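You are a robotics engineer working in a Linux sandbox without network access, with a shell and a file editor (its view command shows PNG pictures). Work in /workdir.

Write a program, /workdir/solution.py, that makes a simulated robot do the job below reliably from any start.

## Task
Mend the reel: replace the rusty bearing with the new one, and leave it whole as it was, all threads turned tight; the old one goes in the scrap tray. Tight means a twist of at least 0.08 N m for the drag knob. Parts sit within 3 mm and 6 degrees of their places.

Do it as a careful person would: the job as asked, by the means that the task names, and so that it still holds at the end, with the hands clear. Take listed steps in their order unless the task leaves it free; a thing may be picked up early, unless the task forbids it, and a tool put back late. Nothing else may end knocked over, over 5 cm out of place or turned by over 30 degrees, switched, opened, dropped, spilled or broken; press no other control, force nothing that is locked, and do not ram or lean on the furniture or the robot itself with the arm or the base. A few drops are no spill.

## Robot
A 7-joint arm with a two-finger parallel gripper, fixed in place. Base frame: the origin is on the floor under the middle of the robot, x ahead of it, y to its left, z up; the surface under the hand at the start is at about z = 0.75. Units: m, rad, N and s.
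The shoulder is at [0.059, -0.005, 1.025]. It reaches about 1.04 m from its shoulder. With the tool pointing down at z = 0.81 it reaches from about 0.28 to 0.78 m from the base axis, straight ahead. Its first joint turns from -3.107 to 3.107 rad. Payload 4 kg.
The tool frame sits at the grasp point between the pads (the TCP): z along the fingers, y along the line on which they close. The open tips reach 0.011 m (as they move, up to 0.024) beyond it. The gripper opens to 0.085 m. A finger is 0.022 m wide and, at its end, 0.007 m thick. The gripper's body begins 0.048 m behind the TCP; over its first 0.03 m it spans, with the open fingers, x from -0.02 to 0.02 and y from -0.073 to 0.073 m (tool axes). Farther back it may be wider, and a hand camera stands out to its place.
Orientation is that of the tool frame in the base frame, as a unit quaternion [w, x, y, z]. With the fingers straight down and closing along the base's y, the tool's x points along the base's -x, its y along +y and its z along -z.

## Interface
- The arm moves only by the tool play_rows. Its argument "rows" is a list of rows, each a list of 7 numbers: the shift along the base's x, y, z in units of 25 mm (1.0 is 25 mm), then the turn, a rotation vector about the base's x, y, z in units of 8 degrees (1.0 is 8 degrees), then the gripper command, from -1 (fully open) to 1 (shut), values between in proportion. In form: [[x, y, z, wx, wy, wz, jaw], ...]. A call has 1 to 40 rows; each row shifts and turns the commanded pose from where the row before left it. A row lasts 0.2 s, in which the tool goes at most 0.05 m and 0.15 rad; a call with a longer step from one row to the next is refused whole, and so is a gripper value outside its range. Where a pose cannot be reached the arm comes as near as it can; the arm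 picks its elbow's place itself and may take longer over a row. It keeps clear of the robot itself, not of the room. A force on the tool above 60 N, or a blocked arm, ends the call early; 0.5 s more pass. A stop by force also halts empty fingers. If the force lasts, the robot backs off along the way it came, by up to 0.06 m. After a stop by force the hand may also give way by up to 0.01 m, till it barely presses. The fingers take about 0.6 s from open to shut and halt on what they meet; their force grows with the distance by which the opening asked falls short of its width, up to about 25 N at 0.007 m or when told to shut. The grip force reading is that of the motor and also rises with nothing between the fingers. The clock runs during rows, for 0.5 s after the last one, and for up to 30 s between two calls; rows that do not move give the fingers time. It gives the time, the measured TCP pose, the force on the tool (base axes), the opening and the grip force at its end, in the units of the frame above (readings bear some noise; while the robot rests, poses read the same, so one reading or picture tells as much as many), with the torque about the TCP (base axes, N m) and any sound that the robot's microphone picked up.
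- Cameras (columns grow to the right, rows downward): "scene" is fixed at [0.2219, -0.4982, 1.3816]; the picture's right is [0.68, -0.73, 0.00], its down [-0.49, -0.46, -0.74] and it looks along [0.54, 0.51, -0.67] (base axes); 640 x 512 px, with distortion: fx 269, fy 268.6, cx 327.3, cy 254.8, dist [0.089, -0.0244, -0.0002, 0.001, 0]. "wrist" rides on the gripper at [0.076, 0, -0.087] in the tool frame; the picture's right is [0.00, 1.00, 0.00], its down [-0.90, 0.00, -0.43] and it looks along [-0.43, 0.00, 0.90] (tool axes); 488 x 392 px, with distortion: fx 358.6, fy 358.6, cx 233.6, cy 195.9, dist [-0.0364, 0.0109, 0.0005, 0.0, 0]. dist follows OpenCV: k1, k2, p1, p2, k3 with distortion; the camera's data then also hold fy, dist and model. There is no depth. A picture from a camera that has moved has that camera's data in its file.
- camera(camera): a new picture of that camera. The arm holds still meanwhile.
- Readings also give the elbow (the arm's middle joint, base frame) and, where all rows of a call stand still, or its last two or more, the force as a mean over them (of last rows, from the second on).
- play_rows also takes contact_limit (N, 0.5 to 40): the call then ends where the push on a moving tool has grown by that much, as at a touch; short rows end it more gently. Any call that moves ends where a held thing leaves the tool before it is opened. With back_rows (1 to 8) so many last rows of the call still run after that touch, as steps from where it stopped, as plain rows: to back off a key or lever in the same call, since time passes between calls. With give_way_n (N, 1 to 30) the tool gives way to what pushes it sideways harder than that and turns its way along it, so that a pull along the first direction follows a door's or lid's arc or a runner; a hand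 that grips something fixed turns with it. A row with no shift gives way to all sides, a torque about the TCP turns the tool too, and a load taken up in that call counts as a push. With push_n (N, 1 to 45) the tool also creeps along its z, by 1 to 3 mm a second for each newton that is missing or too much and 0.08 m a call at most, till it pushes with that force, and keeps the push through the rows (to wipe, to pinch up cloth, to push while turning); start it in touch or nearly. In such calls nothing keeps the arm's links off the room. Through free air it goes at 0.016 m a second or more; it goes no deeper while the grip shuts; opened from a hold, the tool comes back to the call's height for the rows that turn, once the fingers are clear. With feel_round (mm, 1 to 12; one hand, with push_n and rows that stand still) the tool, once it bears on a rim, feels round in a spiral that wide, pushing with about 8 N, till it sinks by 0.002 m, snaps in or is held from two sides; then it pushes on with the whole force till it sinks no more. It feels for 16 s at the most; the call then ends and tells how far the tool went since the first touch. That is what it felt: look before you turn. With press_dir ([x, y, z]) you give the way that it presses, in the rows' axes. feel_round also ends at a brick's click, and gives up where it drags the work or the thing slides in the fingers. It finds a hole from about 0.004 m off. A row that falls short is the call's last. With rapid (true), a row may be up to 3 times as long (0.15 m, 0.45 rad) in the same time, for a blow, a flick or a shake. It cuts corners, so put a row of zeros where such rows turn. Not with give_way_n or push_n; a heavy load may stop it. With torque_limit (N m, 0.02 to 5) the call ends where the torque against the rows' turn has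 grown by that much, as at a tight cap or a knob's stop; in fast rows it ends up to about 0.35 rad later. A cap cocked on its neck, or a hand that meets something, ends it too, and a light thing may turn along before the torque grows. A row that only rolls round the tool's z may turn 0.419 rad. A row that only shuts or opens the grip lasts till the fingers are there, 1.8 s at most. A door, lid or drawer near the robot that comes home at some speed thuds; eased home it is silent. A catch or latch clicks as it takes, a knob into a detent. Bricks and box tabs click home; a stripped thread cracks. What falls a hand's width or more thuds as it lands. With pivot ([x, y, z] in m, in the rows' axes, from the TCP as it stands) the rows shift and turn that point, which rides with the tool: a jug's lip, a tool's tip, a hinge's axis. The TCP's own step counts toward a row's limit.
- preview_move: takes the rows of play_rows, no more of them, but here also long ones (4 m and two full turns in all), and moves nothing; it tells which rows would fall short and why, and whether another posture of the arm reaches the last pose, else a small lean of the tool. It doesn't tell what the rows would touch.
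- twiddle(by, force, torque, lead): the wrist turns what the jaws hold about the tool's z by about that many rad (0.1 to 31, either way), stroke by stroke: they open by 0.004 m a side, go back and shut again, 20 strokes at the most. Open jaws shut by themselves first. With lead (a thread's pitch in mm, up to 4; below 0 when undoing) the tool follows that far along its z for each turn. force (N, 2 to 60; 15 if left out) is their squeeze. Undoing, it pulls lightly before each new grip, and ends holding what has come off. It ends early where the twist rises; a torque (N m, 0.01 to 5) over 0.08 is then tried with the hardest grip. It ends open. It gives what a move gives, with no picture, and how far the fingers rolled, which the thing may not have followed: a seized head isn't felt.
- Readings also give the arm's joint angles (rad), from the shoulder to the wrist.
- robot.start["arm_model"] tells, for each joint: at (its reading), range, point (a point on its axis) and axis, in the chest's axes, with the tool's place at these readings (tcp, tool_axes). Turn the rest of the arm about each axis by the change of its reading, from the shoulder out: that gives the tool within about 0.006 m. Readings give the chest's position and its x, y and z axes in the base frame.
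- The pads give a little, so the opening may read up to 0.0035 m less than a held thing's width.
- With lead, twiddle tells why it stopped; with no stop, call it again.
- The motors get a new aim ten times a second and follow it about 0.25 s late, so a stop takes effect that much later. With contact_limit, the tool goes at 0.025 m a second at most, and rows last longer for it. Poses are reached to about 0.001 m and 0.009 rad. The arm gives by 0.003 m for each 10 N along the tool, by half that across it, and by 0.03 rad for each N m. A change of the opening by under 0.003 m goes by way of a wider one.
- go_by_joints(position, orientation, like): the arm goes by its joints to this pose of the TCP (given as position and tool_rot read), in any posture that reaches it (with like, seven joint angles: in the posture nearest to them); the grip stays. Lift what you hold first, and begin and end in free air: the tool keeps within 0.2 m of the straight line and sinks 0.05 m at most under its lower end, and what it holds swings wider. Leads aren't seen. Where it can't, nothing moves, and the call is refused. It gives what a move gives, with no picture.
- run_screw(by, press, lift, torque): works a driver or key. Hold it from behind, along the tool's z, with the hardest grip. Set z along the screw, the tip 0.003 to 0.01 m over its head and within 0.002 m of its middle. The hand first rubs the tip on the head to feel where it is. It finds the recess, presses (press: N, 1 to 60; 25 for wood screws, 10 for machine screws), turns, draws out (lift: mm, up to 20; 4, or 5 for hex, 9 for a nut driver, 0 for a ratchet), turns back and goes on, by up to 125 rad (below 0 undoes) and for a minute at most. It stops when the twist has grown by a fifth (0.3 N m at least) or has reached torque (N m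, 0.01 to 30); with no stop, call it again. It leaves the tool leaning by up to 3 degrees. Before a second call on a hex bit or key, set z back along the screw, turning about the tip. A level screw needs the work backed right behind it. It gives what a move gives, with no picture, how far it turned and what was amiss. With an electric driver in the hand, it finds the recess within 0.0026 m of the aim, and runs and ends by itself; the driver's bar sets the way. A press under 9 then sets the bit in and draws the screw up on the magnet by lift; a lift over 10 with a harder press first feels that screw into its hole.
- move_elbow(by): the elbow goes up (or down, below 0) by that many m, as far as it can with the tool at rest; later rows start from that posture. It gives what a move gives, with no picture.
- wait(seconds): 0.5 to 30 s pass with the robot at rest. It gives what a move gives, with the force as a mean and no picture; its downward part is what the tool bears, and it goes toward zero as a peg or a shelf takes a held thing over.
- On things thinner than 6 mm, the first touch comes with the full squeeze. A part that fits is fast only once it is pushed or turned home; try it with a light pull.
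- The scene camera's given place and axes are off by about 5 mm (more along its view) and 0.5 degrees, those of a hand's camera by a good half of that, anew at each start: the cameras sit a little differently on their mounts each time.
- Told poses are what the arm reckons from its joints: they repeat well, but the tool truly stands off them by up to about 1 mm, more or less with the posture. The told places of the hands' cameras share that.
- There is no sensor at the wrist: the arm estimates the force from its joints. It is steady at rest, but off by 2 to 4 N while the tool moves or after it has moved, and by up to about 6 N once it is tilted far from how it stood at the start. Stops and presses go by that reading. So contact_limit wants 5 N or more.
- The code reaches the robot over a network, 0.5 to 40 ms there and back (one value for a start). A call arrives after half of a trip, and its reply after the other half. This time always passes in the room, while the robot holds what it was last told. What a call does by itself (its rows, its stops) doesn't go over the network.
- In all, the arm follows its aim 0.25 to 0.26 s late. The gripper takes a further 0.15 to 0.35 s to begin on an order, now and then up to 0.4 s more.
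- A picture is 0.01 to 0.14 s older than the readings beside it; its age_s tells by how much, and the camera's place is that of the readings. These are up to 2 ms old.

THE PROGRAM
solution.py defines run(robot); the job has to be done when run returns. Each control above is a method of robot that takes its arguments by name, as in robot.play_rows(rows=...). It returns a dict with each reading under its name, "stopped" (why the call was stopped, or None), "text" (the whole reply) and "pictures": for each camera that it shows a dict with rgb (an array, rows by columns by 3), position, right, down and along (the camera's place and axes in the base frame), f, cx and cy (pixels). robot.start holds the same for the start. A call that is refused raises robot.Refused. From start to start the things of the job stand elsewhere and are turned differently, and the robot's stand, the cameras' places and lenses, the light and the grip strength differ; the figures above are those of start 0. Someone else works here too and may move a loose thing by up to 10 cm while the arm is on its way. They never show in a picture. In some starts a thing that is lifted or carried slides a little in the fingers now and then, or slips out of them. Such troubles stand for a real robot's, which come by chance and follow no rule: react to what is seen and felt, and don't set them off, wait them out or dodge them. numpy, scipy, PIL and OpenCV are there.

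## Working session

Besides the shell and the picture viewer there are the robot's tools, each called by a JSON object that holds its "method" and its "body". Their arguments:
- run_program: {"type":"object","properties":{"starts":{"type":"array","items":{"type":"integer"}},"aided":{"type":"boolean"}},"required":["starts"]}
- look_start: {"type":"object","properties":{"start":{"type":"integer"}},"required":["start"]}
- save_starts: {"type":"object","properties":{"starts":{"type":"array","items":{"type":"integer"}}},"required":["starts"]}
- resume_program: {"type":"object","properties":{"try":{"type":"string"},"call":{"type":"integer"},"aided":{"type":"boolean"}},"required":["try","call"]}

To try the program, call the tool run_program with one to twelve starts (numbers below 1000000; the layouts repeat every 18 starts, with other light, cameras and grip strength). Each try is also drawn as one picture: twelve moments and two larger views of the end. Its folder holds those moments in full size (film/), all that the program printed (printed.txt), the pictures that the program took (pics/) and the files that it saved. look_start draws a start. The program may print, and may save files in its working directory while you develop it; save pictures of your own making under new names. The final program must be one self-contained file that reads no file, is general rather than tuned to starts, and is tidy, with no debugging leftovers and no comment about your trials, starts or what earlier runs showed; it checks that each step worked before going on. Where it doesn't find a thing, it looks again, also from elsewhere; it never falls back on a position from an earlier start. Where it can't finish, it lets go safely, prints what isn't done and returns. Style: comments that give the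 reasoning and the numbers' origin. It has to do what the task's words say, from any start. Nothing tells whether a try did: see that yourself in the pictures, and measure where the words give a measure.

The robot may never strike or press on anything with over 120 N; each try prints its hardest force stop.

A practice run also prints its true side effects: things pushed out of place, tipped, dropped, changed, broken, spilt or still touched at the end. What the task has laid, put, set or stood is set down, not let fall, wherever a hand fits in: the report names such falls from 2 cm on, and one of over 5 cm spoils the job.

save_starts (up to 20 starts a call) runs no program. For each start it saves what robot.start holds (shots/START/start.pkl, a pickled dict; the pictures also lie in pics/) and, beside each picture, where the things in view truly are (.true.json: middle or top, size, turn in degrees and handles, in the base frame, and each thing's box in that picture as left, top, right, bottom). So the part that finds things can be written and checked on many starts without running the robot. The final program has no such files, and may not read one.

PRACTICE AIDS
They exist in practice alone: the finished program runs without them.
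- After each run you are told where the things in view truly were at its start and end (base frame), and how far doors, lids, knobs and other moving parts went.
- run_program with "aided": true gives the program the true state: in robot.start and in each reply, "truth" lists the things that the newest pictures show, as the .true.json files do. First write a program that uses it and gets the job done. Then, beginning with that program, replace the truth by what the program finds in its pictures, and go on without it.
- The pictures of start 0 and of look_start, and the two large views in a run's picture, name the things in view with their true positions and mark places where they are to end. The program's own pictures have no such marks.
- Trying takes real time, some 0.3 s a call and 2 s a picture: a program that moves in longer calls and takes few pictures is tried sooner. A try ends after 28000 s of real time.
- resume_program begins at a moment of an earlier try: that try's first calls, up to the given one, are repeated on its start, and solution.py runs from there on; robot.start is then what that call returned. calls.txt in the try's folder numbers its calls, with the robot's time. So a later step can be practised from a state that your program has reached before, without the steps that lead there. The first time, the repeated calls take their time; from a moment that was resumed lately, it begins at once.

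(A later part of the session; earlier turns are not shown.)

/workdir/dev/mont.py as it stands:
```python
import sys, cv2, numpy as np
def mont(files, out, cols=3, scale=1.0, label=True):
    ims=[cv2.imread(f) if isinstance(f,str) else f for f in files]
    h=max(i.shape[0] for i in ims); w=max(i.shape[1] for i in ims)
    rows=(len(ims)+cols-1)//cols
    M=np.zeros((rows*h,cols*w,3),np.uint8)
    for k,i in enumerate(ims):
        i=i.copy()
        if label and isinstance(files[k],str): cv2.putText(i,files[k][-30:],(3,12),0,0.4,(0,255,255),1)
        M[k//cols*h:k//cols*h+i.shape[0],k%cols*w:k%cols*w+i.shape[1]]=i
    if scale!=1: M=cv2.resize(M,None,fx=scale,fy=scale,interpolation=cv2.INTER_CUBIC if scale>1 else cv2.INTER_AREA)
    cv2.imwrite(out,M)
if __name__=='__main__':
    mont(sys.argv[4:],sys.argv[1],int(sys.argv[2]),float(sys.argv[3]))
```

```bash
cd /workdir && cat src/c_hand.py src/d_bench.py
```

```text
# ---------------------------------------------------------------- the arm

# The hand frame is the tool frame turned over: z up the fingers, the camera toward -x.
OVER = np.diag([-1.0, 1.0, -1.0])
SHOULDER = np.array([0.059, -0.005, 1.025])
ARM, WRIST = 0.735, 0.31    # of the reach: from shoulder to wrist, and from there to the TCP
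WIDE = 0.085
MARGIN = 0.014          # kept between the hand and all else while travelling
SAG = 0.012             # more under a carried part, which may slide down in the fingers


def finger_reach(opening):
    """How far the tips stand past the TCP; they swing forward as they close."""
    return np.interp(opening, (0.025, 0.055, WIDE), (0.0245, 0.0195, 0.011))


def hand_points(opening, part=None, in_hand=None):
    """Points on the underside of the hand and of a part that it holds, in the hand frame."""
    half = max(opening, part.width if part else 0) / 2
    slabs = [(-0.011, 0.011, half, half + 0.011, -finger_reach(2 * half)),  # finger tips
             (-0.012, 0.012, half, half + 0.020, 0.0),                      # finger links
             (-0.014, 0.014, half, half + 0.034, 0.02),
             (-0.020, 0.020, 0, 0.073, 0.045),                              # knuckles
             (-0.097, 0.057, 0, 0.020, 0.08)]                               # camera and its mount
    points = np.array([(x, side * y, z) for x0, x1, y0, y1, z in slabs for side in (-1, 1)
                       for x in np.linspace(x0, x1, int((x1 - x0) / 0.015) + 2)
                       for y in np.linspace(y0, y1, int((y1 - y0) / 0.015) + 2)])
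    points = np.vstack([points, lathe((38, 85), (46, 140), (46, 220), sides=16)])   # palm and wrist
    if not part:
        return points
    radius, height = part.bulk[0, 2:] * 1000
    return np.vstack([points, in_hand(lathe((radius, 0), (radius / 2, 0), (radius, height), sides=12))])


def bearing_of(xy):
    """The direction from the shoulder to a place."""
    return np.degrees(np.arctan2(xy[1] - SHOULDER[1], xy[0] - SHOULDER[0]))


def ceiling(xy):
    """The highest TCP with the fingers down, 10 mm short of a straight arm."""
    out = np.linalg.norm(xy - SHOULDER[:2], axis=-1)
    return SHOULDER[2] + np.sqrt(np.maximum(ARM ** 2 - out ** 2, 0)) - WRIST - 0.01


def middle_yaw(xy):
    """The yaw at which the last joint is in the middle of its range."""
    return bearing_of(xy) + 180


def yaws_at(xy, yaw, period):
    """The yaws, whole periods off the given one, that leave the last joint 20 degrees to spare."""
    middle = middle_yaw(xy)
    return [y for y in nearest(yaw, middle, period) + period * np.arange(-12, 13) if abs(y - middle) <= 155]


class Arm:
    """Turns wanted poses into rows, and so has to keep track of the commanded pose."""

    def __init__(self, robot):
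        self.robot = robot
        self.opening = WIDE
        self.adopt(robot.start)

    @property
    def hand(self):
        """The measured hand frame."""
        w, x, y, z = self.reading["tool_rot"]
        return Pose(self.reading["position"], Rotation.from_quat([x, y, z, w]).as_matrix() @ OVER)

    @property
    def state(self):
        """The commanded x, y, z, yaw and pitch."""
        return np.r_[self.aim.p, self.yaw, self.pitch]

    def adopt(self, reading):
        """After a stop, rows go on from where the tool is."""
        self.reading = reading
        self.aim = self.hand
        R = self.aim.R
        wound = middle_yaw(self.aim.p) + np.degrees(reading["joint angles"][6])
        self.yaw = nearest(np.degrees(np.arctan2(-R[0, 1], R[1, 1])), wound, 360)
        self.pitch = np.degrees(np.arctan2(-R[2, 0], R[2, 2]))

    def swing_to(self, xy, z, yaw):
        """Go by the joints into the plain elbow-up posture that all later rows rely on."""
        x, y, k, w = Rotation.from_matrix(turn("z", yaw) @ OVER).as_quat().tolist()
        like = [-np.radians(bearing_of(xy)), 0.5, 0, 1.2, 0, 1.4, np.radians(yaw - middle_yaw(xy))]
        self.adopt(self.robot.go_by_joints(position=[float(v) for v in (*xy, z)],
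                                           orientation=[w, x, y, k], like=[float(q) for q in like]))

    def go(self, *legs, **guards):
        """Play legs one after another, and tell whether all of them ran to their end.

        A leg is a dict of what changes (xy, z, yaw, pitch, opening), and may limit the
        step of its rows.
        """
        rows = []
        start = state = self.state
        if not np.allclose(self.aim.R, turn("ZY", state[3:]), rtol=0, atol=1e-6):
            legs = ({}, *legs)      # a first row takes out the lean left by a stop
        for leg in legs:
            goal = np.r_[leg.get("xy", state[:2]), leg.get("z", state[2]),
                         leg.get("yaw", state[3]), leg.get("pitch", state[4])]
            self.opening = leg.get("opening", self.opening)
            change = goal - state
            rolls_only = not change[[0, 1, 2, 4]].any() and goal[4] == 0
            count = max(np.linalg.norm(change[:3]) / leg.get("step", 0.04),
                        np.linalg.norm(change[3:]) / (22.5 if rolls_only else 8))
            for pose in np.linspace(state, goal, max(1, int(np.ceil(count - 1e-6))) + 1)[1:]:
                aim = Pose(pose[:3], turn("ZY", pose[3:]))
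                twist = Rotation.from_matrix(aim.R @ self.aim.R.T).as_rotvec(degrees=True)
                row = np.r_[(aim.p - self.aim.p) / 0.025, twist / 8, 1 - 2 * self.opening / WIDE]
                rows.append(row.round(7).tolist())
                self.aim = aim
            state = goal
        self.yaw, self.pitch = state[3:]
        for first in range(0, len(rows), 40):
            self.reading = self.robot.play_rows(rows=rows[first:first + 40], **guards)
            text = self.reading["text"]
            if self.reading["stopped"] or "stopped" in text or "out of reach" in text:
                self.adopt(self.reading)
                if "row's line" in text:    # after a touch, only what was moving is taken from the tool
                    state = np.where(abs(state - start) > 1e-9, self.state, state)
                    self.aim, (self.yaw, self.pitch) = Pose(state[:3], turn("ZY", state[3:])), state[3:]
                if "left the tool" in text:
                    raise Slipped
                return False
        return True

    def trim(self):
        """In free air, learn how the commanded pose has drifted from its record.

        Poses scatter by half a millimetre from move to move, so only a third is believed.
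        """
        off = self.aim.inverse() @ self.hand
        self.aim = self.aim.nudged(np.r_[off.p, Rotation.from_matrix(off.R).as_rotvec()] / 3)

    def lower(self, z, force=6):
        """Go down to z, slower for the last 12 mm; tell whether nothing was touched."""
        near = min(self.aim.p[2], z + 0.012)
        return self.go(dict(z=near, step=0.005), dict(z=z, step=0.0025), contact_limit=force)

    def rest(self, seconds):
        self.reading = self.robot.wait(seconds=seconds)


# ---------------------------------------------------------------- the bench

def lifted(outline, z):
    return outline._replace(points=outline.points + [0, 0, z])


def within(frame, xy, half):
    """Whether a place lies in the rectangle of these half sizes about a frame."""
    return bool((abs(frame.inverse()(np.r_[xy[:2], frame.p[2]])[:2]) < half).all())


def alike(thing, pose, other, shift, angle=6):
    """Whether two poses of a thing agree to within that shift and angle."""
    change = other.inverse() @ pose
    turned = thing.period and change.yaw - nearest(0, change.yaw, thing.period)
    return np.linalg.norm(change.p[:2]) < shift and abs(turned) < angle


class Bench:
    """What is known of where things are; looks for them and moves the hand among them."""

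    def __init__(self, robot):
        self.robot = robot
        self.arm = Arm(robot)
        self.gains, self.mount = None, None     # the hand camera's colour and offset, once known
        self.mat = None
        self.tall = np.zeros((0, 4))    # posts around whatever stands up beside the mat
        self.at = {}                    # loose things, in the base frame
        self.on_shaft = {part: Pose([0, 0, part.seat]) for part in (OLD, SPOOL, KNOB)}
        self.fallen = set()             # parts that have slipped, and so may have toppled
        self.held, self.in_hand, self.askew = None, None, False

    def where(self, thing):
        """A thing's pose as last known, or None."""
        return self.at[REEL] @ self.on_shaft[thing] if thing in self.on_shaft else self.at.get(thing)

    def forget(self, thing):
        self.at.pop(thing, None)
        self.on_shaft.pop(thing, None)

    # ---- keeping clear

    def obstacles(self, without=None):
        found = [self.tall]
        for thing in {*self.at, *self.on_shaft} - {without}:
            pose, (x, y, radius, height) = self.where(thing), thing.bulk.T
            middle = pose(np.c_[x, y, height / 2])
            sin, cos = np.sin(np.radians(pose.tilt)), abs(pose.R[2, 2])
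            found.append(np.c_[middle[:, :2], radius + sin * height / 4,
                               middle[:, 2] + cos * height / 2 + sin * radius])
        return np.vstack(found)

    def body(self, opening):
        return hand_points(opening, self.held, self.in_hand)

    @staticmethod
    def room(points, obstacles):
        """The least gap, sideways or upward, between points and posts."""
        sideways = cdist(points[:, :2], obstacles[:, :2]) - obstacles[:, 2]
        return np.maximum(sideways, points[:, 2:] - obstacles[:, 3]).min()

    def leeway(self, hand, body, obstacles):
        """The room around a hand that may lean, or what is left before the arm is straight or folded."""
        stretch = np.linalg.norm(hand(np.array([0, 0, WRIST])) - SHOULDER)
        return min(self.room(hand(body), obstacles), ARM - 0.01 - stretch, stretch - 0.3)

    @staticmethod
    def floor(body, obstacles, xy, yaw, margin=MARGIN):
        """The lowest TCP height at which the body passes over the posts and the mat."""
        points = Pose([*xy, 0], turn("z", yaw))(body)
        over = cdist(points[:, :2], obstacles[:, :2]) - obstacles[:, 2] < margin
        return (np.where(over, obstacles[:, 3], MAT) - points[:, 2:]).max() + margin

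    def route(self, xy, yaw, z, opening):
        """Legs that rise, pass over all that stands in the way, and sink toward z as far as is free.

        Far out the arm cannot rise over everything, so the hand may have to turn before
        or after it crosses, or over the reel; failing that, it passes closer by.
        """
        arm = self.arm
        body, obstacles = self.body(max(opening, arm.opening)), self.obstacles()
        here, there, hub = np.r_[arm.aim.p[:2], arm.yaw], np.r_[xy, yaw], self.at[REEL].p[:2]
        for margin in (MARGIN, MARGIN / 2, 0):
            for via in ([], [(*here[:2], yaw)], [(*xy, here[2])], [(*hub, here[2]), (*hub, yaw)]):
                stops = np.array([here, *via, there])
                way = np.vstack([here] + [
                    np.linspace(a, b, 2 + int(max(abs(b - a) / [0.025, 0.025, 7.5])))[1:]
                    for a, b in zip(stops, stops[1:])])
                need = np.array([self.floor(body, obstacles, p[:2], p[2], margin) for p in way])
                wish = np.maximum(z, need + (SAG if self.held else 0))
                height = np.linspace(max(wish.max(), arm.aim.p[2]), wish.max(), len(way))
                height = np.minimum(height, ceiling(way[:, :2]))
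                if (height >= need).all():
                    legs = [dict(xy=p[:2], yaw=p[2], z=h, pitch=0, opening=opening)
                            for p, h in zip(way, height)]
                    return [dict(z=height[0]), *legs[1:], dict(z=min(wish[-1], height[-1]))]
        raise Failed("there is no free way to the next place")

    def travel(self, xy, yaw, z, opening=None):
        arrived = self.arm.go(*self.route(xy, yaw, z, self.arm.opening if opening is None else opening))
        self.check_held()
        if not arrived:
            raise Failed("the arm was stopped on its way")
        self.arm.trim()

    # ---- the part in the hand

    def check_held(self):
        if self.held and self.arm.reading["opening"] < self.held.width - 0.006:
            raise Slipped

    def feel(self, view):
        """See how far the part has slid down in the fingers; if it fits nowhere, it sits askew."""
        before = view.hand @ self.in_hand
        result = max((fit([view], self.held.outlines, before @ Pose([0, 0, -drop]), SLID)
                      for drop in np.arange(0, 0.021, 0.005)),
                     key=lambda result: round(result.support.mean(), 1))
        if np.linalg.norm(result.pose.p - before.p) < 0.003:
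            result = fit([view], self.held.outlines, before, HELD)
        self.askew = result.support.mean() < 0.4
        if not self.askew:
            self.in_hand = view.hand.inverse() @ result.pose
            self.in_hand.p[1] = 0       # the fingers centre it

    # ---- finding things

    def look(self):
        picture = self.robot.camera(camera="wrist")["pictures"]["wrist"]
        view = View(picture, self.gains, self.mount, self.arm.hand, self.arm.reading["opening"])
        if self.held:
            self.feel(view)
        return view

    def outlines(self, thing):
        """A thing's outlines; the reel's include what shows of the parts on it."""
        if thing is not REEL:
            return thing.outlines
        shown = [part for part in (SPOOL, NEW, OLD) if part in self.on_shaft][:1]
        extra = [lifted(part.outlines[0], part.seat) for part in shown]
        if KNOB in self.on_shaft:       # its cone shows against the spool
            extra.append(lifted(CONE._replace(colour="gold", inside=False), self.on_shaft[KNOB].p[2]))
        return (*REEL.outlines, *extra)

    def ground(self, thing, xy):
        """The height of what a thing at this place stands on."""
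        if isinstance(thing, Part):
            if TRAY in self.at and within(self.at[TRAY], xy, TRAY_INSIDE):
                return self.at[TRAY].p[2] + TRAY_FLOOR
            if within(self.at[REEL] @ Pose([0.0155, 0, 0]), xy, (0.0595, 0.07)):
                return self.at[REEL].p[2] + REEL_BASE
        return MAT if self.mat is None or within(self.mat, xy, MAT_HALF) else TABLE

    def screened(self, view, point):
        """Whether the leaflet stands in this line of sight; it bears pictures of the parts."""
        return len(self.tall) and self.room(np.linspace(view.camera.p, point, 50), self.tall) < 0.005

    def suspects(self, view, thing):
        """Upright poses on the mat's level at which the picture may show a thing."""
        depth = view.camera.p[2] - MAT
        poses = candidates(view, thing, view.camera(np.array([0, 0, -depth / view.camera.R[2, 2]])), depth)
        if isinstance(thing, Part):
            poses = [pose for pose in poses if within(self.at[REEL], pose.p, 0.33) and not self.screened(view, pose.p)]
            if TRAY in self.at:     # its rim passes for many a wing
                poses.sort(key=lambda pose: within(self.at[TRAY], pose.p, TRAY_INSIDE + 0.015))
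        elif thing is REEL and self.mount is not None:  # its bare base has no front or back
            poses = [pose for pose in poses if pose.R[:, 0] @ self.at[REEL].R[:, 0] > 0]
        return poses[:8]

    def match(self, view, thing):
        """The upright pose that fits the picture best, if any fits; first tried is where the thing was."""
        def plain(result):      # the reel hides half of its base, and the hand may hide the rest of it
            return result.support[0] - 0.3 if thing is REEL else min(result.support[0], result.support.mean()) - 0.5

        outlines, before = self.outlines(thing), self.where(thing)
        fits = [fit([view], outlines, before, ANY_HEIGHT)] if before and before.tilt < 4 else []
        if not fits or plain(fits[0]) < 0.15:
            starts = self.suspects(view, thing)
            if isinstance(thing, Part):
                starts += [self.at[REEL] @ Pose([0, 0, thing.seat], turn("z", yaw))
                           for yaw in range(0, max(thing.period, 1), 30)]
            fits += [fit([view], outlines, start, ANY_HEIGHT) for start in starts]
        fits = [result for result in fits if plain(result) > 0
                and (thing is not KNOB or likeness(view, thing, result.pose) > 0.3)]    # a wing has a cone under it
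        return max(fits, key=lambda result: result.support.sum()).pose if fits else None

    def toppled(self, view, part, upright):
        """The pose of a part that lies on its side or head, if that is clearly likelier than upright."""
        spots = [np.r_[pose.p[:2], self.ground(part, pose.p)] for pose in self.suspects(view, part)]
        score, pose = max((settle(view, part, tilt, spot) for spot in spots for tilt in part.rests),
                          key=lambda result: result[0], default=(0, None))
        return pose if score > max(0.55, likeness(view, part, upright) + 0.1 if upright else 0) else None

    def find(self, view, thing):
        """Look for a thing in a picture; note its pose and tell whether it is there."""
        if thing in self.on_shaft and not self.find(view, REEL):
            return False
        pose, before = self.match(view, thing), self.where(thing)
        lying = thing in self.fallen and self.toppled(view, thing, pose)
        if lying:
            self.forget(thing)
            self.at[thing] = lying
        if lying or not pose:
            return bool(lying)
        if isinstance(thing, Part):
            local = self.at[REEL].inverse() @ pose
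            if np.linalg.norm(local.p[:2]) < 0.005 and local.p[2] > thing.seat - 0.01:
                # A knob that was not left there cannot have screwed itself down.
                z = self.on_shaft[thing].p[2] if thing in self.on_shaft else thing.seat + THREAD * (thing is KNOB)
                self.forget(thing)
                self.on_shaft[thing] = Pose([0, 0, z if abs(z - local.p[2]) < 0.005 else local.p[2]], local.R)
                return True
        # Size alone gives the height to a millimetre or two; what it stands on gives it better.
        levels = [self.ground(thing, pose.p)] + [MAT + PEG] * (thing is NEW)
        level = min(levels, key=lambda z: abs(z - pose.p[2]))
        if abs(level - pose.p[2]) < 0.005 or not isinstance(thing, Part):
            pose = fit([view], self.outlines(thing), Pose([*pose.p[:2], level], pose.R), LEVEL).pose
        if thing is REEL and self.mount is not None and alike(thing, pose, before, 0.0025, 1.5):
            return True     # one picture of its base is too coarse to better the calibration
        self.forget(thing)
        self.at[thing] = pose
        return True

    def overlook(self, xy):
        """TCP place, yaw and height from which the camera takes in all of the mat around xy."""
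        away = bearing_of(xy)
        spot = xy - 0.1 * turn("z", away)[:2, 0]
        return spot, away + 30, min(1.1, ceiling(spot))

    def views(self):
        """Pictures of the bench from ever farther around the reel, taken as they are asked for."""
        centre, here = self.at[REEL].p[:2], self.arm.aim.p[:2]
        self.travel(here, self.arm.yaw, min(1.0, ceiling(here)))
        yield self.look()
        self.travel(*self.overlook(centre))
        yield self.look()
        for radius in (0.1, 0.24):
            for angle in range(0, 360, 60):
                xy = centre + radius * turn("z", bearing_of(centre) + angle)[:2, 0]
                yaw = min(yaws_at(xy, self.work_yaw(), 90), key=lambda y: abs(y - self.work_yaw()))
                top = min(1.05, ceiling(xy))
                if (top > max(0.92, self.floor(self.body(WIDE), self.obstacles(), xy, yaw))
                        and np.linalg.norm(xy) > 0.3):
                    self.travel(xy, yaw, top)
                    yield self.look()

    def search(self, thing, views=None):
        if not any(self.find(view, thing) for view in views or self.views()):
            raise Failed(f"the {thing.name} is nowhere to be seen")

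    def approach(self, thing, plan, opening=None):
        """Go to where plan() says and look, until the thing is seen where the plan took it to be."""
        views = self.views()    # each search goes on from the last, past whatever misled that one
        for _ in range(6):
            before = self.where(thing)
            self.travel(*plan(), opening)
            if not self.find(self.look(), thing):
                self.search(thing, views)
            elif alike(thing, self.where(thing), before, 0.006):
                self.travel(*plan())
                return
        raise Failed(f"the {thing.name} cannot be located well enough")

    def work_yaw(self):
        """The fingers close across the rotor's arms; if it can, the camera takes the crank's side."""
        reel = self.at[REEL]
        return (yaws_at(reel.p, reel.yaw + 270, 360) or yaws_at(reel.p, reel.yaw + 90, 360))[0]

    # ---- getting to know the bench

    def find_reel(self):
        """Try what the fixed camera suggests, then sweep the table with the hand camera."""
        scene = View(self.robot.camera(camera="scene")["pictures"]["scene"])
        hints = [pose.p[:2] for pose in candidates(scene, REEL, (0.4, 0), 0.7)[:1]]
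        hints += [SHOULDER[:2] + 0.58 * turn("z", angle)[:2, 0] for angle in (0, -30, -60, 30, 60)]
        for hint in hints:
            spot, yaw, z = self.overlook(hint)
            try:
                self.arm.swing_to(spot, z, yaw)
            except self.robot.Refused:
                continue
            view = self.look()
            if self.find(view, REEL):
                self.gains = view.gains
                return view
        raise Failed("the reel is nowhere to be seen")

    def calibrate(self):
        """Find the shaft and the hand camera's mount together, from four sides.

        The camera's error turns with the hand while the reel stays, which parts the two.
        """
        for _ in range(3):
            axis = self.at[REEL].p[:2]
            first = middle_yaw(axis) - 135
            self.travel(axis, first, MAT + 0.225)
            views = []
            for yaw in first + np.arange(0, 360, 90):
                self.arm.go(dict(yaw=yaw))
                views.append(self.look())
            result = fit(views, self.outlines(REEL), self.at[REEL], LEVEL)
            if result.support.min() > 0.4:
                self.at[REEL], self.mount = result.pose, result.mount
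                for view in views:
                    view.camera, view.doubt = view.camera.nudged(self.mount), np.zeros(6)
                return views
            self.search(REEL)
        raise Failed("the reel does not look as it should")

    def chart(self, views):
        """Note where the mat lies, and the large pale things beside it: the leaflet stands there."""
        centre, cell = self.at[REEL].p, 0.004

        def patches(colour, z):
            plans = [view.plan(colour, centre, 0.4, cell, z) for view in views]
            mask = (np.max([seen for seen, _ in plans], axis=0) > 0.5).astype(np.uint8)
            count, labels = cv2.connectedComponents(cv2.morphologyEx(mask, cv2.MORPH_OPEN, np.ones((3, 3))))
            return [plans[0][1][labels == k] for k in range(1, count)]

        cells = max(patches("blue", MAT), key=len, default=None)
        if cells is None:
            raise Failed("the mat cannot be seen")
        middle, (across, along), angle = cv2.minAreaRect(cells.astype(np.float32))
        self.mat = Pose([*middle, MAT], turn("z", angle + 90 * (along > across)))
        # What is pale on the robot's side of the mat is the floor, seen past the table's edge.
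        front = self.mat.R[:2, 1] * np.sign(self.mat.inverse()(SHOULDER)[1])
        pale = [xy for patch in patches("pale", TABLE) if len(patch) * cell ** 2 > 0.004 for xy in patch
                if not within(self.mat, xy, MAT_HALF + 0.005) and (xy - middle) @ front < MAT_HALF[1] + 0.02]
        # Posts on a 12 mm grid, as high as the leaflet.
        self.tall = np.array([(*xy, 0.004, TABLE + 0.265) for xy in
                              np.unique(np.round(np.reshape(pale, (-1, 2)) / 0.012), axis=0) * 0.012]).reshape(-1, 4)

    def survey(self):
        overview = self.find_reel()
        views = [overview] + self.calibrate()
        overview.camera, overview.doubt = overview.camera.nudged(self.mount), np.zeros(6)
        self.chart(views)
        for thing in (TRAY, NEW, KNOB):
            if not any(self.find(view, thing) for view in reversed(views)):
                self.search(thing)
```

```bash
cd /workdir && cat src/e_job.py; cat dev/hook.py; cat dev/build.sh
```

```text
# ---------------------------------------------------------------- the job

HOVER = 0.06            # over the gripping height: the finger tips then clear every loose part
ROOM = 0.008            # around the fingers; enough for the errors of eye and arm together
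LEAN = 35               # the most that the hand leans; its camera then still clears the mat
# A bore takes the shaft from 1.3 mm off, so these aims (hand axes) leave no gaps between them.
AIMS = np.vstack([np.zeros((1, 3)), lathe((1.5, 0), sides=6), lathe((3, 0), sides=12)])
# A bore that bears on the shaft catches at its shoulder; one of these shifts (hand axes) frees it.
WIGGLES = np.array([(0, 0, 0), (0, 1, 0), (0, -1, 0), (1, 0, 0), (-1, 0, 0), (0, 2, 0), (0, -2, 0)]) * 0.0012


class Job(Bench):
    """Takes parts up and puts them where they belong."""

    def __init__(self, robot):
        super().__init__(robot)
        self.wing = None                # the knob's yaw on the reel, as it was found

    # ---- taking a part

    def grip_yaw(self, part, blocked=()):
        """The yaw with room for the hand that is nearest to the one at the reel.

        The closing fingers turn the knob's wing square from up to 30 degrees off. At any
        other yaw they hold it by its ends, which only serves to carry it to a better place.
        """
        pose, usual = self.where(part), self.work_yaw()
        if part in self.on_shaft:
            return min(yaws_at(pose.p, pose.yaw, 180), key=lambda y: abs(y - usual)) if part.period else usual
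        obstacles, fingers = self.obstacles(without=part), hand_points(part.clear)

        def merit(yaw):
            room = self.room(Pose(pose.p + [0, 0, part.grip], turn("z", yaw))(fingers), obstacles)
            skew = part.period and abs(yaw - nearest(pose.yaw, yaw, part.period))
            return (min(room, ROOM) - np.interp(skew, (0, 30, 45), (0, 0.002, 0.005))
                    - 0.01 * sum(abs(yaw - other) < 25 for other in blocked) - 1e-6 * abs(yaw - usual))

        return max(yaws_at(pose.p, pose.yaw if part.period else usual, 15), key=merit)

    def reach_for(self, part):
        """Bring the open fingers down around a part."""
        def plan():
            pose = self.where(part)
            return pose.p[:2], self.grip_yaw(part, blocked), pose.p[2] + part.grip + HOVER

        arm, blocked = self.arm, []
        for _ in range(8):
            self.approach(part, plan, part.clear)
            pose, above = self.where(part), arm.aim.p[2]
            if pose.tilt > 45:
                self.stand_up(part)
                continue
            lowest = self.ground(part, pose.p) + finger_reach(part.width) + 0.001
            if not arm.lower(max(pose.p[2] + part.grip, lowest)):
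                blocked.append(arm.yaw)
            elif part in self.on_shaft or self.find(self.look(), part) and alike(part, self.where(part), pose, 0.003):
                return
            arm.go(dict(z=above, step=0.015))
        raise Failed(f"the fingers do not get round the {part.name}")

    def close_on(self, part, opening=0):
        self.arm.go(dict(opening=opening))
        seen = self.arm.hand.inverse() @ self.where(part)
        by_ends = part is KNOB and part not in self.on_shaft and 0.014 < self.arm.reading["opening"] < 0.039
        if not by_ends and not self.square(part):
            raise Slipped
        self.in_hand = Pose(seen.p * [1, 0, 1], seen.R if by_ends else np.eye(3))

    def square(self, part):
        """Whether the fingers hold the part across its proper width."""
        return abs(self.arm.reading["opening"] - part.width) < 0.004

    def wiggles(self, back):
        """Tries at moving along the shaft; before each but the first, the hand backs off and shifts."""
        yield
        caught = self.arm.hand
        for shift in WIGGLES:
            self.arm.go(dict(z=self.arm.aim.p[2] + back), dict(xy=caught(shift)[:2]))
            yield

    def fetch(self, part):
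        """Grip a part and draw it straight up, clear of any shaft or peg."""
        self.reach_for(part)
        if part is KNOB and part in self.on_shaft:
            self.unscrew()
        else:
            self.close_on(part)
        top = self.at[REEL].p[2] + SHAFT_TIP if part in self.on_shaft else self.where(part).p[2] + PEG
        self.forget(part)
        self.held = part
        # Slowly, for a stop comes a quarter second late, and a hard pull would lift the reel.
        if not any(self.arm.go(dict(z=top + 0.008 - self.in_hand.p[2], step=0.002), contact_limit=8)
                   for _ in self.wiggles(-0.002)):
            raise Failed(f"the {part.name} is stuck")
        self.check_held()

    def stand_up(self, part):
        """Grip a toppled part with the hand leaning toward its top, and set it down leaning the other way.

        From 55 degrees it rocks upright by itself. One that stood on its head, or lay
        where the hand had no room to lean, is left ready for a second go.
        """
        arm, pose, width = self.arm, self.where(part), 2 * part.bulk[0, 2]
        top, opening = pose.yaw - 90, width + 0.02
        fingers, obstacles = hand_points(opening), self.obstacles(without=part)

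        def hand(yaw, pitch):       # the pads take the rim of its underside, 7 mm from their ends
            R = turn("ZY", [yaw, pitch])
            return Pose(pose(np.array([0, 0, 0.002])) + R[:, 2] * (finger_reach(width) - 0.007), R)

        def merit(yaw, pitch):
            along = np.cos(np.radians(yaw - top))
            return (min(self.leeway(hand(yaw, pitch), fingers, obstacles), ROOM)
                    + (abs(along) > 0.99) * (0.002 + 1e-4 * pitch * along) - 1e-5 * abs(pitch))

        yaw, pitch = max(product(yaws_at(pose.p, top, 30), np.linspace(-LEAN, LEAN, 5)), key=lambda way: merit(*way))
        tcp = hand(yaw, pitch).p
        self.travel(tcp[:2], yaw, tcp[2] + HOVER, opening)
        arm.go(dict(pitch=pitch))
        arm.lower(tcp[2])
        arm.go(dict(opening=0))
        self.forget(part)
        self.held, self.in_hand = part, arm.hand.inverse() @ pose
        arm.go(dict(z=tcp[2] + HOVER, step=0.01), dict(pitch=0))
        self.check_held()
        self.travel(*self.free_spot(part, (-LEAN, LEAN)), MAT + 0.03 + HOVER)
        arm.go(dict(pitch=-LEAN * np.sign(np.cos(np.radians(yaw - top)))))
        arm.lower(MAT + 0.015)
        self.leave(opening)

    # ---- the knob's thread

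    def thread_left(self):
        """How far the knob has to turn to reach its seat."""
        return (self.on_shaft[KNOB].p[2] - KNOB.seat) / PITCH * 360

    def take_wing(self, way, opening=0):
        """Swing the open fingers round the wing, and grip it where the wrist can turn farthest that way."""
        knob = self.where(KNOB)
        yaw = min(yaws_at(knob.p, knob.yaw, 180), key=lambda y: way * y)
        self.arm.go(dict(opening=KNOB.clear), dict(xy=knob.p[:2], z=knob.p[2] + KNOB.grip), dict(yaw=yaw))
        self.arm.trim()
        self.close_on(KNOB, opening)

    def wind(self, by, **guards):
        """Turn the gripped knob, up its thread if by > 0; tell whether it went all the way."""
        start, middle = self.arm.yaw, middle_yaw(self.arm.aim.p)
        done = self.arm.go(dict(yaw=np.clip(start + by, middle - 160, middle + 160)), **guards)
        turned = self.arm.yaw - start
        self.on_shaft[KNOB] = self.on_shaft[KNOB].nudged([0, 0, PITCH * turned / 360, 0, 0, np.radians(turned)])
        return done

    def comes_free(self):
        """Pull lightly: a thread holds the hand back by 2 mm or more of the first 3."""
        arm, z = self.arm, self.arm.aim.p[2]
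        arm.go(dict(z=z + 0.003))
        return arm.aim.p[2] - arm.hand.p[2] < 0.0013 and arm.go(dict(z=z + 0.01, step=0.002), contact_limit=6)

    def unscrew(self):
        if self.wing is None:
            self.wing = self.on_shaft[KNOB].yaw
        while self.thread_left() < 1.5 * THREAD / PITCH * 360:
            self.take_wing(+1)
            self.wind(180)
            if self.comes_free():
                return
        raise Failed("the drag knob does not come off")

    def catch_thread(self):
        """Give the knob its first half turn under a light push, and tell whether the thread took it."""
        self.on_shaft[KNOB] = Pose([0, 0, KNOB.seat + THREAD], turn("z", self.arm.yaw - self.at[REEL].yaw))
        self.arm.go(dict(z=self.arm.aim.p[2] - 0.001))
        self.wind(-180)
        if self.comes_free():
            self.forget(KNOB)
        return KNOB in self.on_shaft

    def tighten(self):
        """Run the knob down, then creep on till its wing pries the fingers apart.

        The arm's torque reading wavers by more than the 0.08 N m that are wanted. But a
        light grip only yields to 0.3 N m or more, by 0.4 mm for each degree: a sure sign.
        """
        while self.thread_left() > 25:
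            self.take_wing(-1)
            self.wind(-min(180, self.thread_left() - 20), torque_limit=0.45)
        while self.thread_left() > -360:
            self.take_wing(-1, KNOB.width - 0.003)
            for _ in range(40):
                before = self.arm.reading["opening"]
                if not self.wind(-3):
                    raise Failed("the arm was stopped while turning the drag knob")
                if self.arm.reading["opening"] - before > 0.0007 or self.arm.reading["wrist_torque"][2] > 0.6:
                    return
        raise Failed("the drag knob does not come tight")

    # ---- putting a part somewhere

    def touch_down(self, z):
        """Lower the part till it touches, and tell how far over z its underside has stopped."""
        self.arm.lower(z - 0.005 - self.in_hand.p[2])
        self.check_held()
        self.look()
        return (self.arm.hand @ self.in_hand).p[2] - z

    def let_go(self, part, opening):
        """Open, rise and see where the part has been left."""
        arm = self.arm
        self.held = None
        arm.go(dict(opening=opening), dict(z=min(arm.aim.p[2] + HOVER, ceiling(arm.aim.p[:2])), pitch=0, step=0.015))
        if not self.find(self.look(), part):
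            self.search(part)

    def leave(self, opening):
        """Let go of the part where it stands."""
        part = self.held
        self.at[part] = self.arm.hand @ self.in_hand
        self.let_go(part, opening)

    def free_spot(self, part, leans=(0,)):
        """The place on the mat, and the yaw, that leave most room, up to 20 mm, around hand and part."""
        axis, usual = self.at[REEL].p[:2], self.work_yaw()
        body, obstacles = hand_points(part.clear, part, Pose([0, 0, -part.grip])), self.obstacles()
        if NEW in self.at:      # the fingers will want to get at it
            obstacles = np.vstack([obstacles, [*self.at[NEW].p[:2], NEW.clear / 2 + 0.005, MAT + 0.048]])
        if part is KNOB and SPOOL in self.on_shaft:     # the spool needs more room, so it chooses first
            obstacles = np.vstack([obstacles, [*self.free_spot(SPOOL)[0], SPOOL.clear / 2, MAT + 0.048]])
        half = MAT_HALF - part.bulk[0, 2]
        options = []
        for x in np.linspace(-half[0], half[0], 33):
            for y in np.linspace(-half[1], half[1], 19):
                xy = self.mat(np.array([x, y, 0]))[:2]
                # Shun the leaflet, under which the hand could not fetch a part that gets moved.
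                cost = 0.15 * (0.15 - np.linalg.norm(self.tall[:, :2] - xy, axis=1).min(initial=0.15))
                cost += 0.03 * np.linalg.norm(xy - axis)
                for yaw in yaws_at(xy, usual, 90 if part.period or any(leans) else 360):
                    hands = [Pose([*xy, MAT + part.grip], turn("ZY", [yaw, lean])) for lean in leans]
                    room = min(*(self.leeway(hand, body, obstacles) for hand in hands), 0.02,
                               *(half - np.abs([x, y])) * 1.5, ceiling(xy) - (MAT + SHAFT_TIP + part.grip))
                    options.append((room - cost - 3e-5 * abs(yaw - usual), xy, yaw))
        return max(options, key=lambda option: option[0])[1:]

    def park(self):
        """Stand the part on the mat."""
        part = self.held
        for last_try in (False, True):
            self.travel(*self.free_spot(part), MAT + 0.035 - self.in_hand.p[2])
            self.look()
            if self.touch_down(MAT) < 0.006 or last_try:
                break
            # Either it hangs lower than it seems, or something has been put there meanwhile.
            self.travel(*self.overlook(self.at[REEL].p[:2]))
            view = self.look()
            for thing in list(self.at):
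                self.find(view, thing)
        self.leave(min(part.clear, self.arm.reading["opening"] + 0.02))

    def in_tray(self, part):
        return within(self.at[TRAY], self.where(part).p, TRAY_INSIDE)

    def scrap(self):
        """Set the old bearing down in the tray, with the fingers square to its sides."""
        def plan():
            tray, usual = self.at[TRAY], self.work_yaw()
            body, obstacles = self.body(0.025), self.obstacles(without=TRAY)
            options = [(tray(np.array([x, 0, TRAY_FLOOR + finger_reach(0)])), yaw)
                       for x in (0, -0.007, 0.007) for yaw in yaws_at(tray.p, tray.yaw, 90)]
            tcp, yaw = max(options, key=lambda option: (
                min(self.room(Pose(option[0], turn("z", option[1]))(body), obstacles), ROOM),
                -abs(option[1] - usual)))
            return tcp[:2], yaw, tcp[2] + 0.11      # from this high the fingers hide none of the tray

        for _ in range(4):
            self.approach(TRAY, plan)
            # The finger tips reach 4 mm below the bearing, and touch first.
            if self.touch_down(self.at[TRAY].p[2] + TRAY_FLOOR) < 0.009:
                self.leave(0.025)       # any wider, and the fingers would wedge in the tray
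                if not self.in_tray(OLD):
                    raise Slipped
                return
        raise Failed("the old bearing does not get down into the tray")

    def refit(self):
        """Slide the part down the shaft to its seat; screw the knob on."""
        part = self.held
        rest = part.seat + THREAD * (part is KNOB)

        def plan():
            reel, yaw = self.at[REEL], self.work_yaw()
            if part is KNOB:    # it comes tight after whole turns, and then stands as it did
                yaw = max(yaws_at(reel.p, reel.yaw + self.wing, 180))
            tcp = reel.p + [0, 0, SHAFT_TIP + MARGIN] + turn("z", yaw) @ (aim - self.in_hand.p)
            return tcp[:2], yaw, tcp[2]

        for aim in AIMS:
            if self.square(part):
                self.approach(REEL, plan)
            if self.askew or not self.square(part):     # it would jam: stand it down and grip it anew
                self.park()
                raise Slipped
            for _ in self.wiggles(0.002):
                gap = self.touch_down(self.at[REEL].p[2] + rest)
                if not 0.003 < gap < SHAFT_TIP - rest - 0.002:      # it is home, or has missed the shaft
                    break
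            if self.catch_thread() if part is KNOB else gap < 0.003:
                break
        else:
            raise Failed(f"the {part.name} does not go on the shaft")
        if aim.any():       # the part now marks the shaft better than the pictures did
            self.at[REEL].p[:2] = self.arm.hand(self.in_hand.p)[:2]
        self.held = None
        if part is KNOB:
            self.tighten()
        else:
            self.on_shaft[part] = Pose([0, 0, rest])
        self.let_go(part, part.clear)
        if part not in self.on_shaft or self.on_shaft[part].p[2] > part.seat + 0.003:
            raise Slipped

    # ---- the whole

    def move(self, part, put):
        """Take a part and put it away; if it is lost on the way, find it and begin again."""
        for _ in range(5):
            try:
                self.fetch(part)
                put()
                return
            except Slipped:
                self.held = None
                if part.rests:
                    self.fallen.add(part)
                self.arm.rest(1.5)      # it may still be rolling
                self.arm.go(dict(opening=part.clear))
                self.search(part)
                if part is OLD and self.in_tray(part):
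                    return
        raise Failed(f"the {part.name} keeps slipping")

    def withdraw(self):
        """Put down what is still held, and take the hand away from the work."""
        mishaps = (Failed, Slipped, self.robot.Refused)
        with suppress(*mishaps):
            if self.held:
                self.park()
        with suppress(*mishaps):
            if self.held:       # there was no way to a free place, so it goes on whatever is below
                self.arm.lower(TABLE + finger_reach(0))
        with suppress(*mishaps):
            self.held = None
            self.arm.go(dict(opening=max(self.arm.opening, self.arm.reading["opening"] + 0.004)))
            if REEL in self.at:
                self.travel(*self.overlook(self.at[REEL].p[:2]))


def run(robot):
    job = Job(robot)
    steps = [("take the drag knob off", KNOB, job.park),
             ("take the spool off", SPOOL, job.park),
             ("put the rusty bearing in the tray", OLD, job.scrap),
             ("fit the new bearing", NEW, job.refit),
             ("put the spool back", SPOOL, job.refit),
             ("screw the drag knob tight", KNOB, job.refit)]
    try:
        job.survey()
        while steps:
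            job.move(*steps[0][1:])
            steps.pop(0)
        print("The reel is mended, and the rusty bearing lies in the tray.")
    except (Failed, robot.Refused) as why:
        print(f"Stopped, because {why}. Not done: {'; '.join(step[0] for step in steps)}.")
    job.withdraw()


# ================================================================ dev hook (not part of the final program)
import pickle, time, traceback
_run = run
DROP = 3
_NAMES = {NEW: 'new bearing', OLD: 'rusty bearing', SPOOL: 'reel spool', KNOB: 'drag knob', TRAY: 'scrap tray'}
_f = lambda v, k=1000: ' '.join('%.1f' % (x * k) for x in v)


class _Logged:
    def __init__(s, robot):
        s.r = robot; s.start = robot.start; s.Refused = robot.Refused; s.log = []; s.out = open('trace.txt', 'w'); s.n = 0
        s.now = {k: v for k, v in robot.start.items() if k not in ('pictures', 'truth')}; s.truth = robot.start.get('truth', []); s.stack = []; s.job = None; s.seen = {}; s.drops = 0; s.watch = None; s.rng = np.random.default_rng(int(robot.start["pictures"]["wrist"]["rgb"].sum()))

    def say(s, *a, loud=False):
        line = '%3d %5.1f ' % (s.n, s.now['time_s']) + ' '.join(str(x) for x in a)
        s.out.write(line + '\n'); s.out.flush()
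        if loud: print(line[:200])

    def T(s, name):
        for t in s.truth:
            if t['name'] == name and 'centre' in t: return t

    def __getattr__(s, name):
        def call(**kw):
            j = s.job; dropped = False
            if DROP and name == 'play_rows' and j and j.held in (KNOB, SPOOL) and s.stack and s.stack[-1] == 'travel' and len(kw['rows']) > 6 and s.drops < DROP and not any('stand_up' in x for x in s.stack):
                k = s.rng.integers(2, len(kw['rows'])); rows = kw['rows'][:k + 1]; dropped = True; s.drops += 1
                for row in rows[-3:]: row[6] = 1 - 2 * (j.held.width + 0.008) / WIDE
                s.say('DROP', j.held.name, '/'.join(s.stack[:2]), 'row', k, 'of', len(kw['rows']), loud=True); kw['rows'] = rows
            r = getattr(s.r, name)(**kw); s.n += 1
            if dropped: r = dict(r, text=r['text'] + '\nstopped: (forced) left the tool'); s.watch = _NAMES[j.held]
            if name == 'camera':
                s.truth = r.get('truth', []); j = s.job
                state = dict(mount=j.mount, at={k.name: (v.p, v.R) for k, v in j.at.items()}, on={k.name: (v.p, v.R) for k, v in j.on_shaft.items()},
                             held=j.held and j.held.name, in_hand=j.in_hand and (j.in_hand.p, j.in_hand.R), tall=j.tall, mat=j.mat and (j.mat.p, j.mat.R))
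                s.log.append(dict(tag='/'.join(s.stack), n=s.n, pic=r['pictures'][kw['camera']], truth=s.truth, now=s.now, state=state, gains=j.gains))
                s.say('picture', len(s.log) - 1, '/'.join(s.stack))
                t = s.watch and s.T(s.watch)
                if t: s.say('LANDED', s.watch, _f(np.array(t['centre']) - j.at[REEL].p), 'tilt', t['tilt'], loud=True); s.watch = None
                for t in s.truth:
                    if 'centre' in t and t['name'] in ('new bearing', 'scrap tray', 'fishing reel', 'reel spool', 'drag knob', 'rusty bearing'):
                        if j.held and _NAMES[j.held] == t['name']: s.seen.pop(t['name'], None); continue
                        o = s.seen.get(t['name'])
                        if o and np.linalg.norm(np.array(o['centre']) - t['centre']) > 0.008: s.say('TRUE MOVE', t['name'], o['centre'], t['centre'], t.get('yaw'), t.get('tilt'), loud=True)
                        s.seen[t['name']] = t
            else:
                s.now = {k: v for k, v in r.items() if k not in ('pictures', 'truth')}
                extra = [x for x in r['text'].split('\n') if not x.startswith(('chest', 'elbow', 'time_s', 'position', 'tool_rot', 'contact_f', 'wrist_t', 'opening', 'finger_f', 'joint', 'mean'))]
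                w, x, y, z = r['tool_rot']; R = Rotation.from_quat([x, y, z, w]).as_matrix() @ OVER
                s.say('  ', s.stack[-1] if s.stack else '', name, len(kw.get('rows', [])), {k: v for k, v in kw.items() if k not in ('rows', 'like', 'position', 'orientation')} or '',
                      'p', _f(r['position']), 'yaw %.1f' % (Pose([0, 0, 0], R).yaw % 360) + (' lean %.0f q %s' % (Pose([0, 0, 0], R).tilt, _f(r['joint angles'], 1)) if any('stand_up' in x for x in s.stack) else ''), 'q7 %.0f' % np.degrees(r['joint angles'][6]), 'F', _f(r['contact_force'], 1), 'Tz', r['wrist_torque'][2], 'o', r['opening'], ' | '.join(extra)[:150])
                if not dropped and any(w in r['text'] for w in ('left the', 'out of reach', 'blocked', 'above 60')) or r['stopped'] and 'line' not in r['text'] and 'torque' not in r['stopped']: s.say('EVENT', '/'.join(s.stack), _f(r['position']), extra, loud=True)
            return r
        return call


def run(robot):
    L = _Logged(robot)

    def wrap(name):
        f = getattr(Job, name)
        def g(self, *a, **k):
            L.job = self
            tag = name + ''.join(':' + x.name.split()[0] for x in a if isinstance(x, Thing))
            quiet = name in ('find', 'feel')
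            if not quiet: L.stack.append(tag)
            t0 = time.process_time(); before = self.in_hand
            try:
                r = f(self, *a, **k)
            except (Failed, Slipped) as e:
                if not getattr(e, 'told', 0): e.told = 1; L.say('RAISED', type(e).__name__, e, '/'.join(L.stack), loud=not (DROP and L.watch))
                raise
            finally:
                if not quiet: L.stack.pop()
            if name == 'find':
                th = a[1]; msg = 'not found'
                t = L.T(_NAMES.get(th, 'fishing reel'))
                if r:
                    p = self.where(th); msg = 'at ' + _f(p.p) + ' yaw %.1f tilt %.0f' % (p.yaw, p.tilt) + (' on shaft' if th in self.on_shaft else '')
                    if t and th is not REEL: msg += ' err ' + _f(p(np.array([0, 0, th.bulk[0, 3] / 2])) - t['centre'])
                L.say('find', th.name, msg, 'true', t and (t['centre'], t['yaw'], t['tilt']), 'cpu %.1f' % (time.process_time() - t0))
            if name == 'feel':
                t = L.T(_NAMES[self.held]); slid = abs(self.in_hand.p[2] - before.p[2]) > 0.003
                L.say('feel', self.held.name, _f(self.in_hand.p), 'true', t and (_f(self.arm.hand.inverse()(np.array(t['centre'])) - [0, 0, self.held.bulk[0, 3] / 2]), t['tilt']), loud=slid)
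            if name in ('touch_down', 'comes_free', 'catch_thread'): L.say(name, r)
            if name == 'stand_up': t = L.T(_NAMES[a[0]]); L.say('STOOD', a[0].name, 'seen tilt %.0f' % self.where(a[0]).tilt, 'true', t and t['tilt'], loud=True)
            if name == 'calibrate': L.say('calibrated', _f(self.at[REEL].p), self.at[REEL].yaw, _f(self.mount))
            return r
        setattr(Job, name, g)

    for name in ('find', 'feel', 'survey', 'calibrate', 'search', 'approach', 'reach_for', 'close_on', 'fetch', 'take_wing', 'wind', 'comes_free', 'unscrew', 'catch_thread',
                 'tighten', 'touch_down', 'let_go', 'park', 'scrap', 'refit', 'move', 'withdraw', 'travel', 'stand_up'):
        if hasattr(Job, name): wrap(name)
    try:
        _run(L)
    except Exception:
        print(traceback.format_exc()[-900:])
    finally:
        L.say('end, cpu %.0f' % time.process_time(), loud=True)
        pickle.dump(L.log, open('log.pkl', 'wb'))
# sh dev/build.sh [final]
cat /workdir/src/*.py > /workdir/dev/main.py
if [ "$1" = final ]; then cp /workdir/dev/main.py /workdir/solution.py; else cat /workdir/dev/main.py /workdir/dev/hook.py > /workdir/solution.py; fi
```

```bash
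cd /workdir && ls runs | tail -12; cat dev/tr.sh; cat dev/show.py; cat dev/lg.py; grep -n -E "DROP|LANDED|STOOD|RAISED|EVENT" runs/031_start13[0167]/trace.txt | cut -c1-220
```

```text
030_start158
030_start159
030_start160
030_start161
031_start130
031_start131
031_start132
031_start133
031_start134
031_start136
031_start137
031_start138
# sh dev/tr.sh RUN FROM TO  (call numbers), compact trace
awk -v a=$2 -v b=$3 '$1>=a && $1<=b' runs/$1/trace.txt | sed 's/stopped in row/STOP/; s/play_rows//; s/: the force on.*//; s/{.contact_limit.: \([0-9]*\)}/c\1/; s/ cpu.*//; s/q7 [-0-9]* //; s/  */ /g; s/[][(),]//g' | tr -d "'" | cut -c1-140 | grep -v "${4:-zzzz}"
import sys; sys.path.insert(0,'dev')
import pickle,cv2,numpy as np
from mont import mont
L=pickle.load(open('runs/%s/log.pkl'%sys.argv[1],'rb')); ims=[]
for i in eval(sys.argv[2]):
    l=L[i]; im=cv2.cvtColor(l['pic']['rgb'],cv2.COLOR_RGB2BGR).copy(); cv2.putText(im,str(i)+' '+l['tag'][-34:],(3,18),0,.6,(0,255,255),2); ims.append(im)
mont(ims,'dev/m1.png',int(sys.argv[3]) if len(sys.argv)>3 else 4,float(sys.argv[4]) if len(sys.argv)>4 else .7)
import sys,time; sys.path.insert(0,'dev')
from t2 import *
TH={t.name:t for t in (REEL,TRAY,KNOB,SPOOL,NEW,OLD)}
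def load(run):
    L=pickle.load(open('runs/%s/log.pkl'%run,'rb')); g=white_balance(L[1]['pic']['rgb'])
    for l in L:
        if l['pic']['rgb'].shape[1]<600: l.setdefault('gains',g)
    return L
def job(l):
    r=R(); r.start=l['now']; b=Job(r); s=l['state']; b.mount=s['mount']; b.at={TH[k]:Pose(*v) for k,v in s['at'].items()}; b.on_shaft={TH[k]:Pose(*v) for k,v in s['on'].items()}
    b.held=s['held'] and TH[s['held']]; b.in_hand=s['in_hand'] and Pose(*s['in_hand']); b.tall=s['tall']; b.mat=s['mat'] and Pose(*s['mat'])
    return b,view(l,b.mount)
def draw(v,pts,im,s=1,c=(0,255,255)):
    for u in v.project(pts): cv2.circle(im,tuple(np.round((u+.5)*s-.5).astype(int).tolist()),1,c,-1)
def big(l,s=1): return cv2.resize(cv2.cvtColor(l['pic']['rgb'],cv2.COLOR_RGB2BGR),None,fx=s,fy=s,interpolation=cv2.INTER_CUBIC)
runs/031_start130/trace.txt:93: 70 148.9 DROP drag knob move:drag/park row 6 of 8
runs/031_start130/trace.txt:95: 71 153.0 RAISED Slipped  move:drag/park/travel
runs/031_start130/trace.txt:100: 75 157.9 LANDED drag knob -101.5 -68.6 13.0 tilt 0
runs/031_start130/trace.txt:132: 96 205.4 DROP spool move:spool/park row 3 of 10
runs/031_start130/trace.txt:134: 97 207.3 RAISED Slipped  move:spool/park/travel
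runs/031_start130/trace.txt:139:101 212.0 LANDED reel spool -101.5 76.4 24.0 tilt 180
runs/031_start130/trace.txt:194:136 290.2 RAISED Failed the spool cannot be located well enough move:spool/fetch:spool/reach_for:spool/approach:spool
runs/031_start131/trace.txt:88: 66 163.9 DROP drag knob move:drag/park row 11 of 17
runs/031_start131/trace.txt:90: 67 169.1 RAISED Slipped  move:drag/park/travel
runs/031_start131/trace.txt:95: 71 174.1 LANDED drag knob -62.8 95.0 11.0 tilt 122
runs/031_start131/trace.txt:120: 88 219.3 STOOD drag knob seen tilt 122 true 122
runs/031_start131/trace.txt:137:101 266.5 STOOD drag knob seen tilt 122 true 122
runs/031_start131/trace.txt:161:119 329.0 EVENT move:drag/fetch:drag/reach_for:drag/stand_up:drag/travel 521.8 -358.7 895.2 ['heard: thud', 'stopped in row 24: the held thing left the tool; the commanded pose is now the 
runs/031_start131/trace.txt:162:119 329.0 RAISED Slipped  move:drag/fetch:drag/reach_for:drag/stand_up:drag/travel
runs/031_start131/trace.txt:175:127 351.8 RAISED Failed there is no free way to the next place move:drag/fetch:drag/reach_for:drag/approach:drag/travel
runs/031_start136/trace.txt:93: 70 154.2 DROP drag knob move:drag/park row 4 of 8
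runs/031_start136/trace.txt:95: 71 158.4 RAISED Slipped  move:drag/park/travel
runs/031_start136/trace.txt:100: 75 163.1 LANDED drag knob -83.5 -35.0 11.0 tilt 122
runs/031_start136/trace.txt:119: 88 210.4 STOOD drag knob seen tilt 0 true 0
runs/031_start136/trace.txt:129: 95 231.8 DROP drag knob move:drag/park row 2 of 39
runs/031_start136/trace.txt:131: 96 235.3 RAISED Slipped  move:drag/park/travel
runs/031_start136/trace.txt:136:100 240.3 LANDED drag knob -99.5 1.0 13.0 tilt 0
runs/031_start136/trace.txt:147:107 256.1 DROP drag knob move:drag/park row 10 of 40
runs/031_start136/trace.txt:149:108 261.3 RAISED Slipped  move:drag/park/travel
runs/031_start136/trace.txt:154:112 266.2 LANDED drag knob -98.5 -11.0 13.0 tilt 0
runs/031_start136/trace.txt:170:122 291.6 EVENT move:drag/park/touch_down 531.3 -380.4 838.1 ['stopped in row 12: the held thing left the tool; the commanded pose is now the measured one']
runs/031_start136/trace.txt:171:122 291.6 RAISED Slipped  move:drag/park/touch_down
runs/031_start137/trace.txt:94: 70 162.9 DROP drag knob move:drag/park row 4 of 17
runs/031_start137/trace.txt:96: 71 167.1 RAISED Slipped  move:drag/park/travel
runs/031_start137/trace.txt:101: 75 171.7 LANDED drag knob -15.0 15.5 167.0 tilt 0
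runs/031_start137/trace.txt:143:103 263.6 STOOD drag knob seen tilt 122 true 122
runs/031_start137/trace.txt:187:133 384.7 RAISED Failed the drag knob cannot be located well enough move:drag/fetch:drag/reach_for:drag/approach:drag
```

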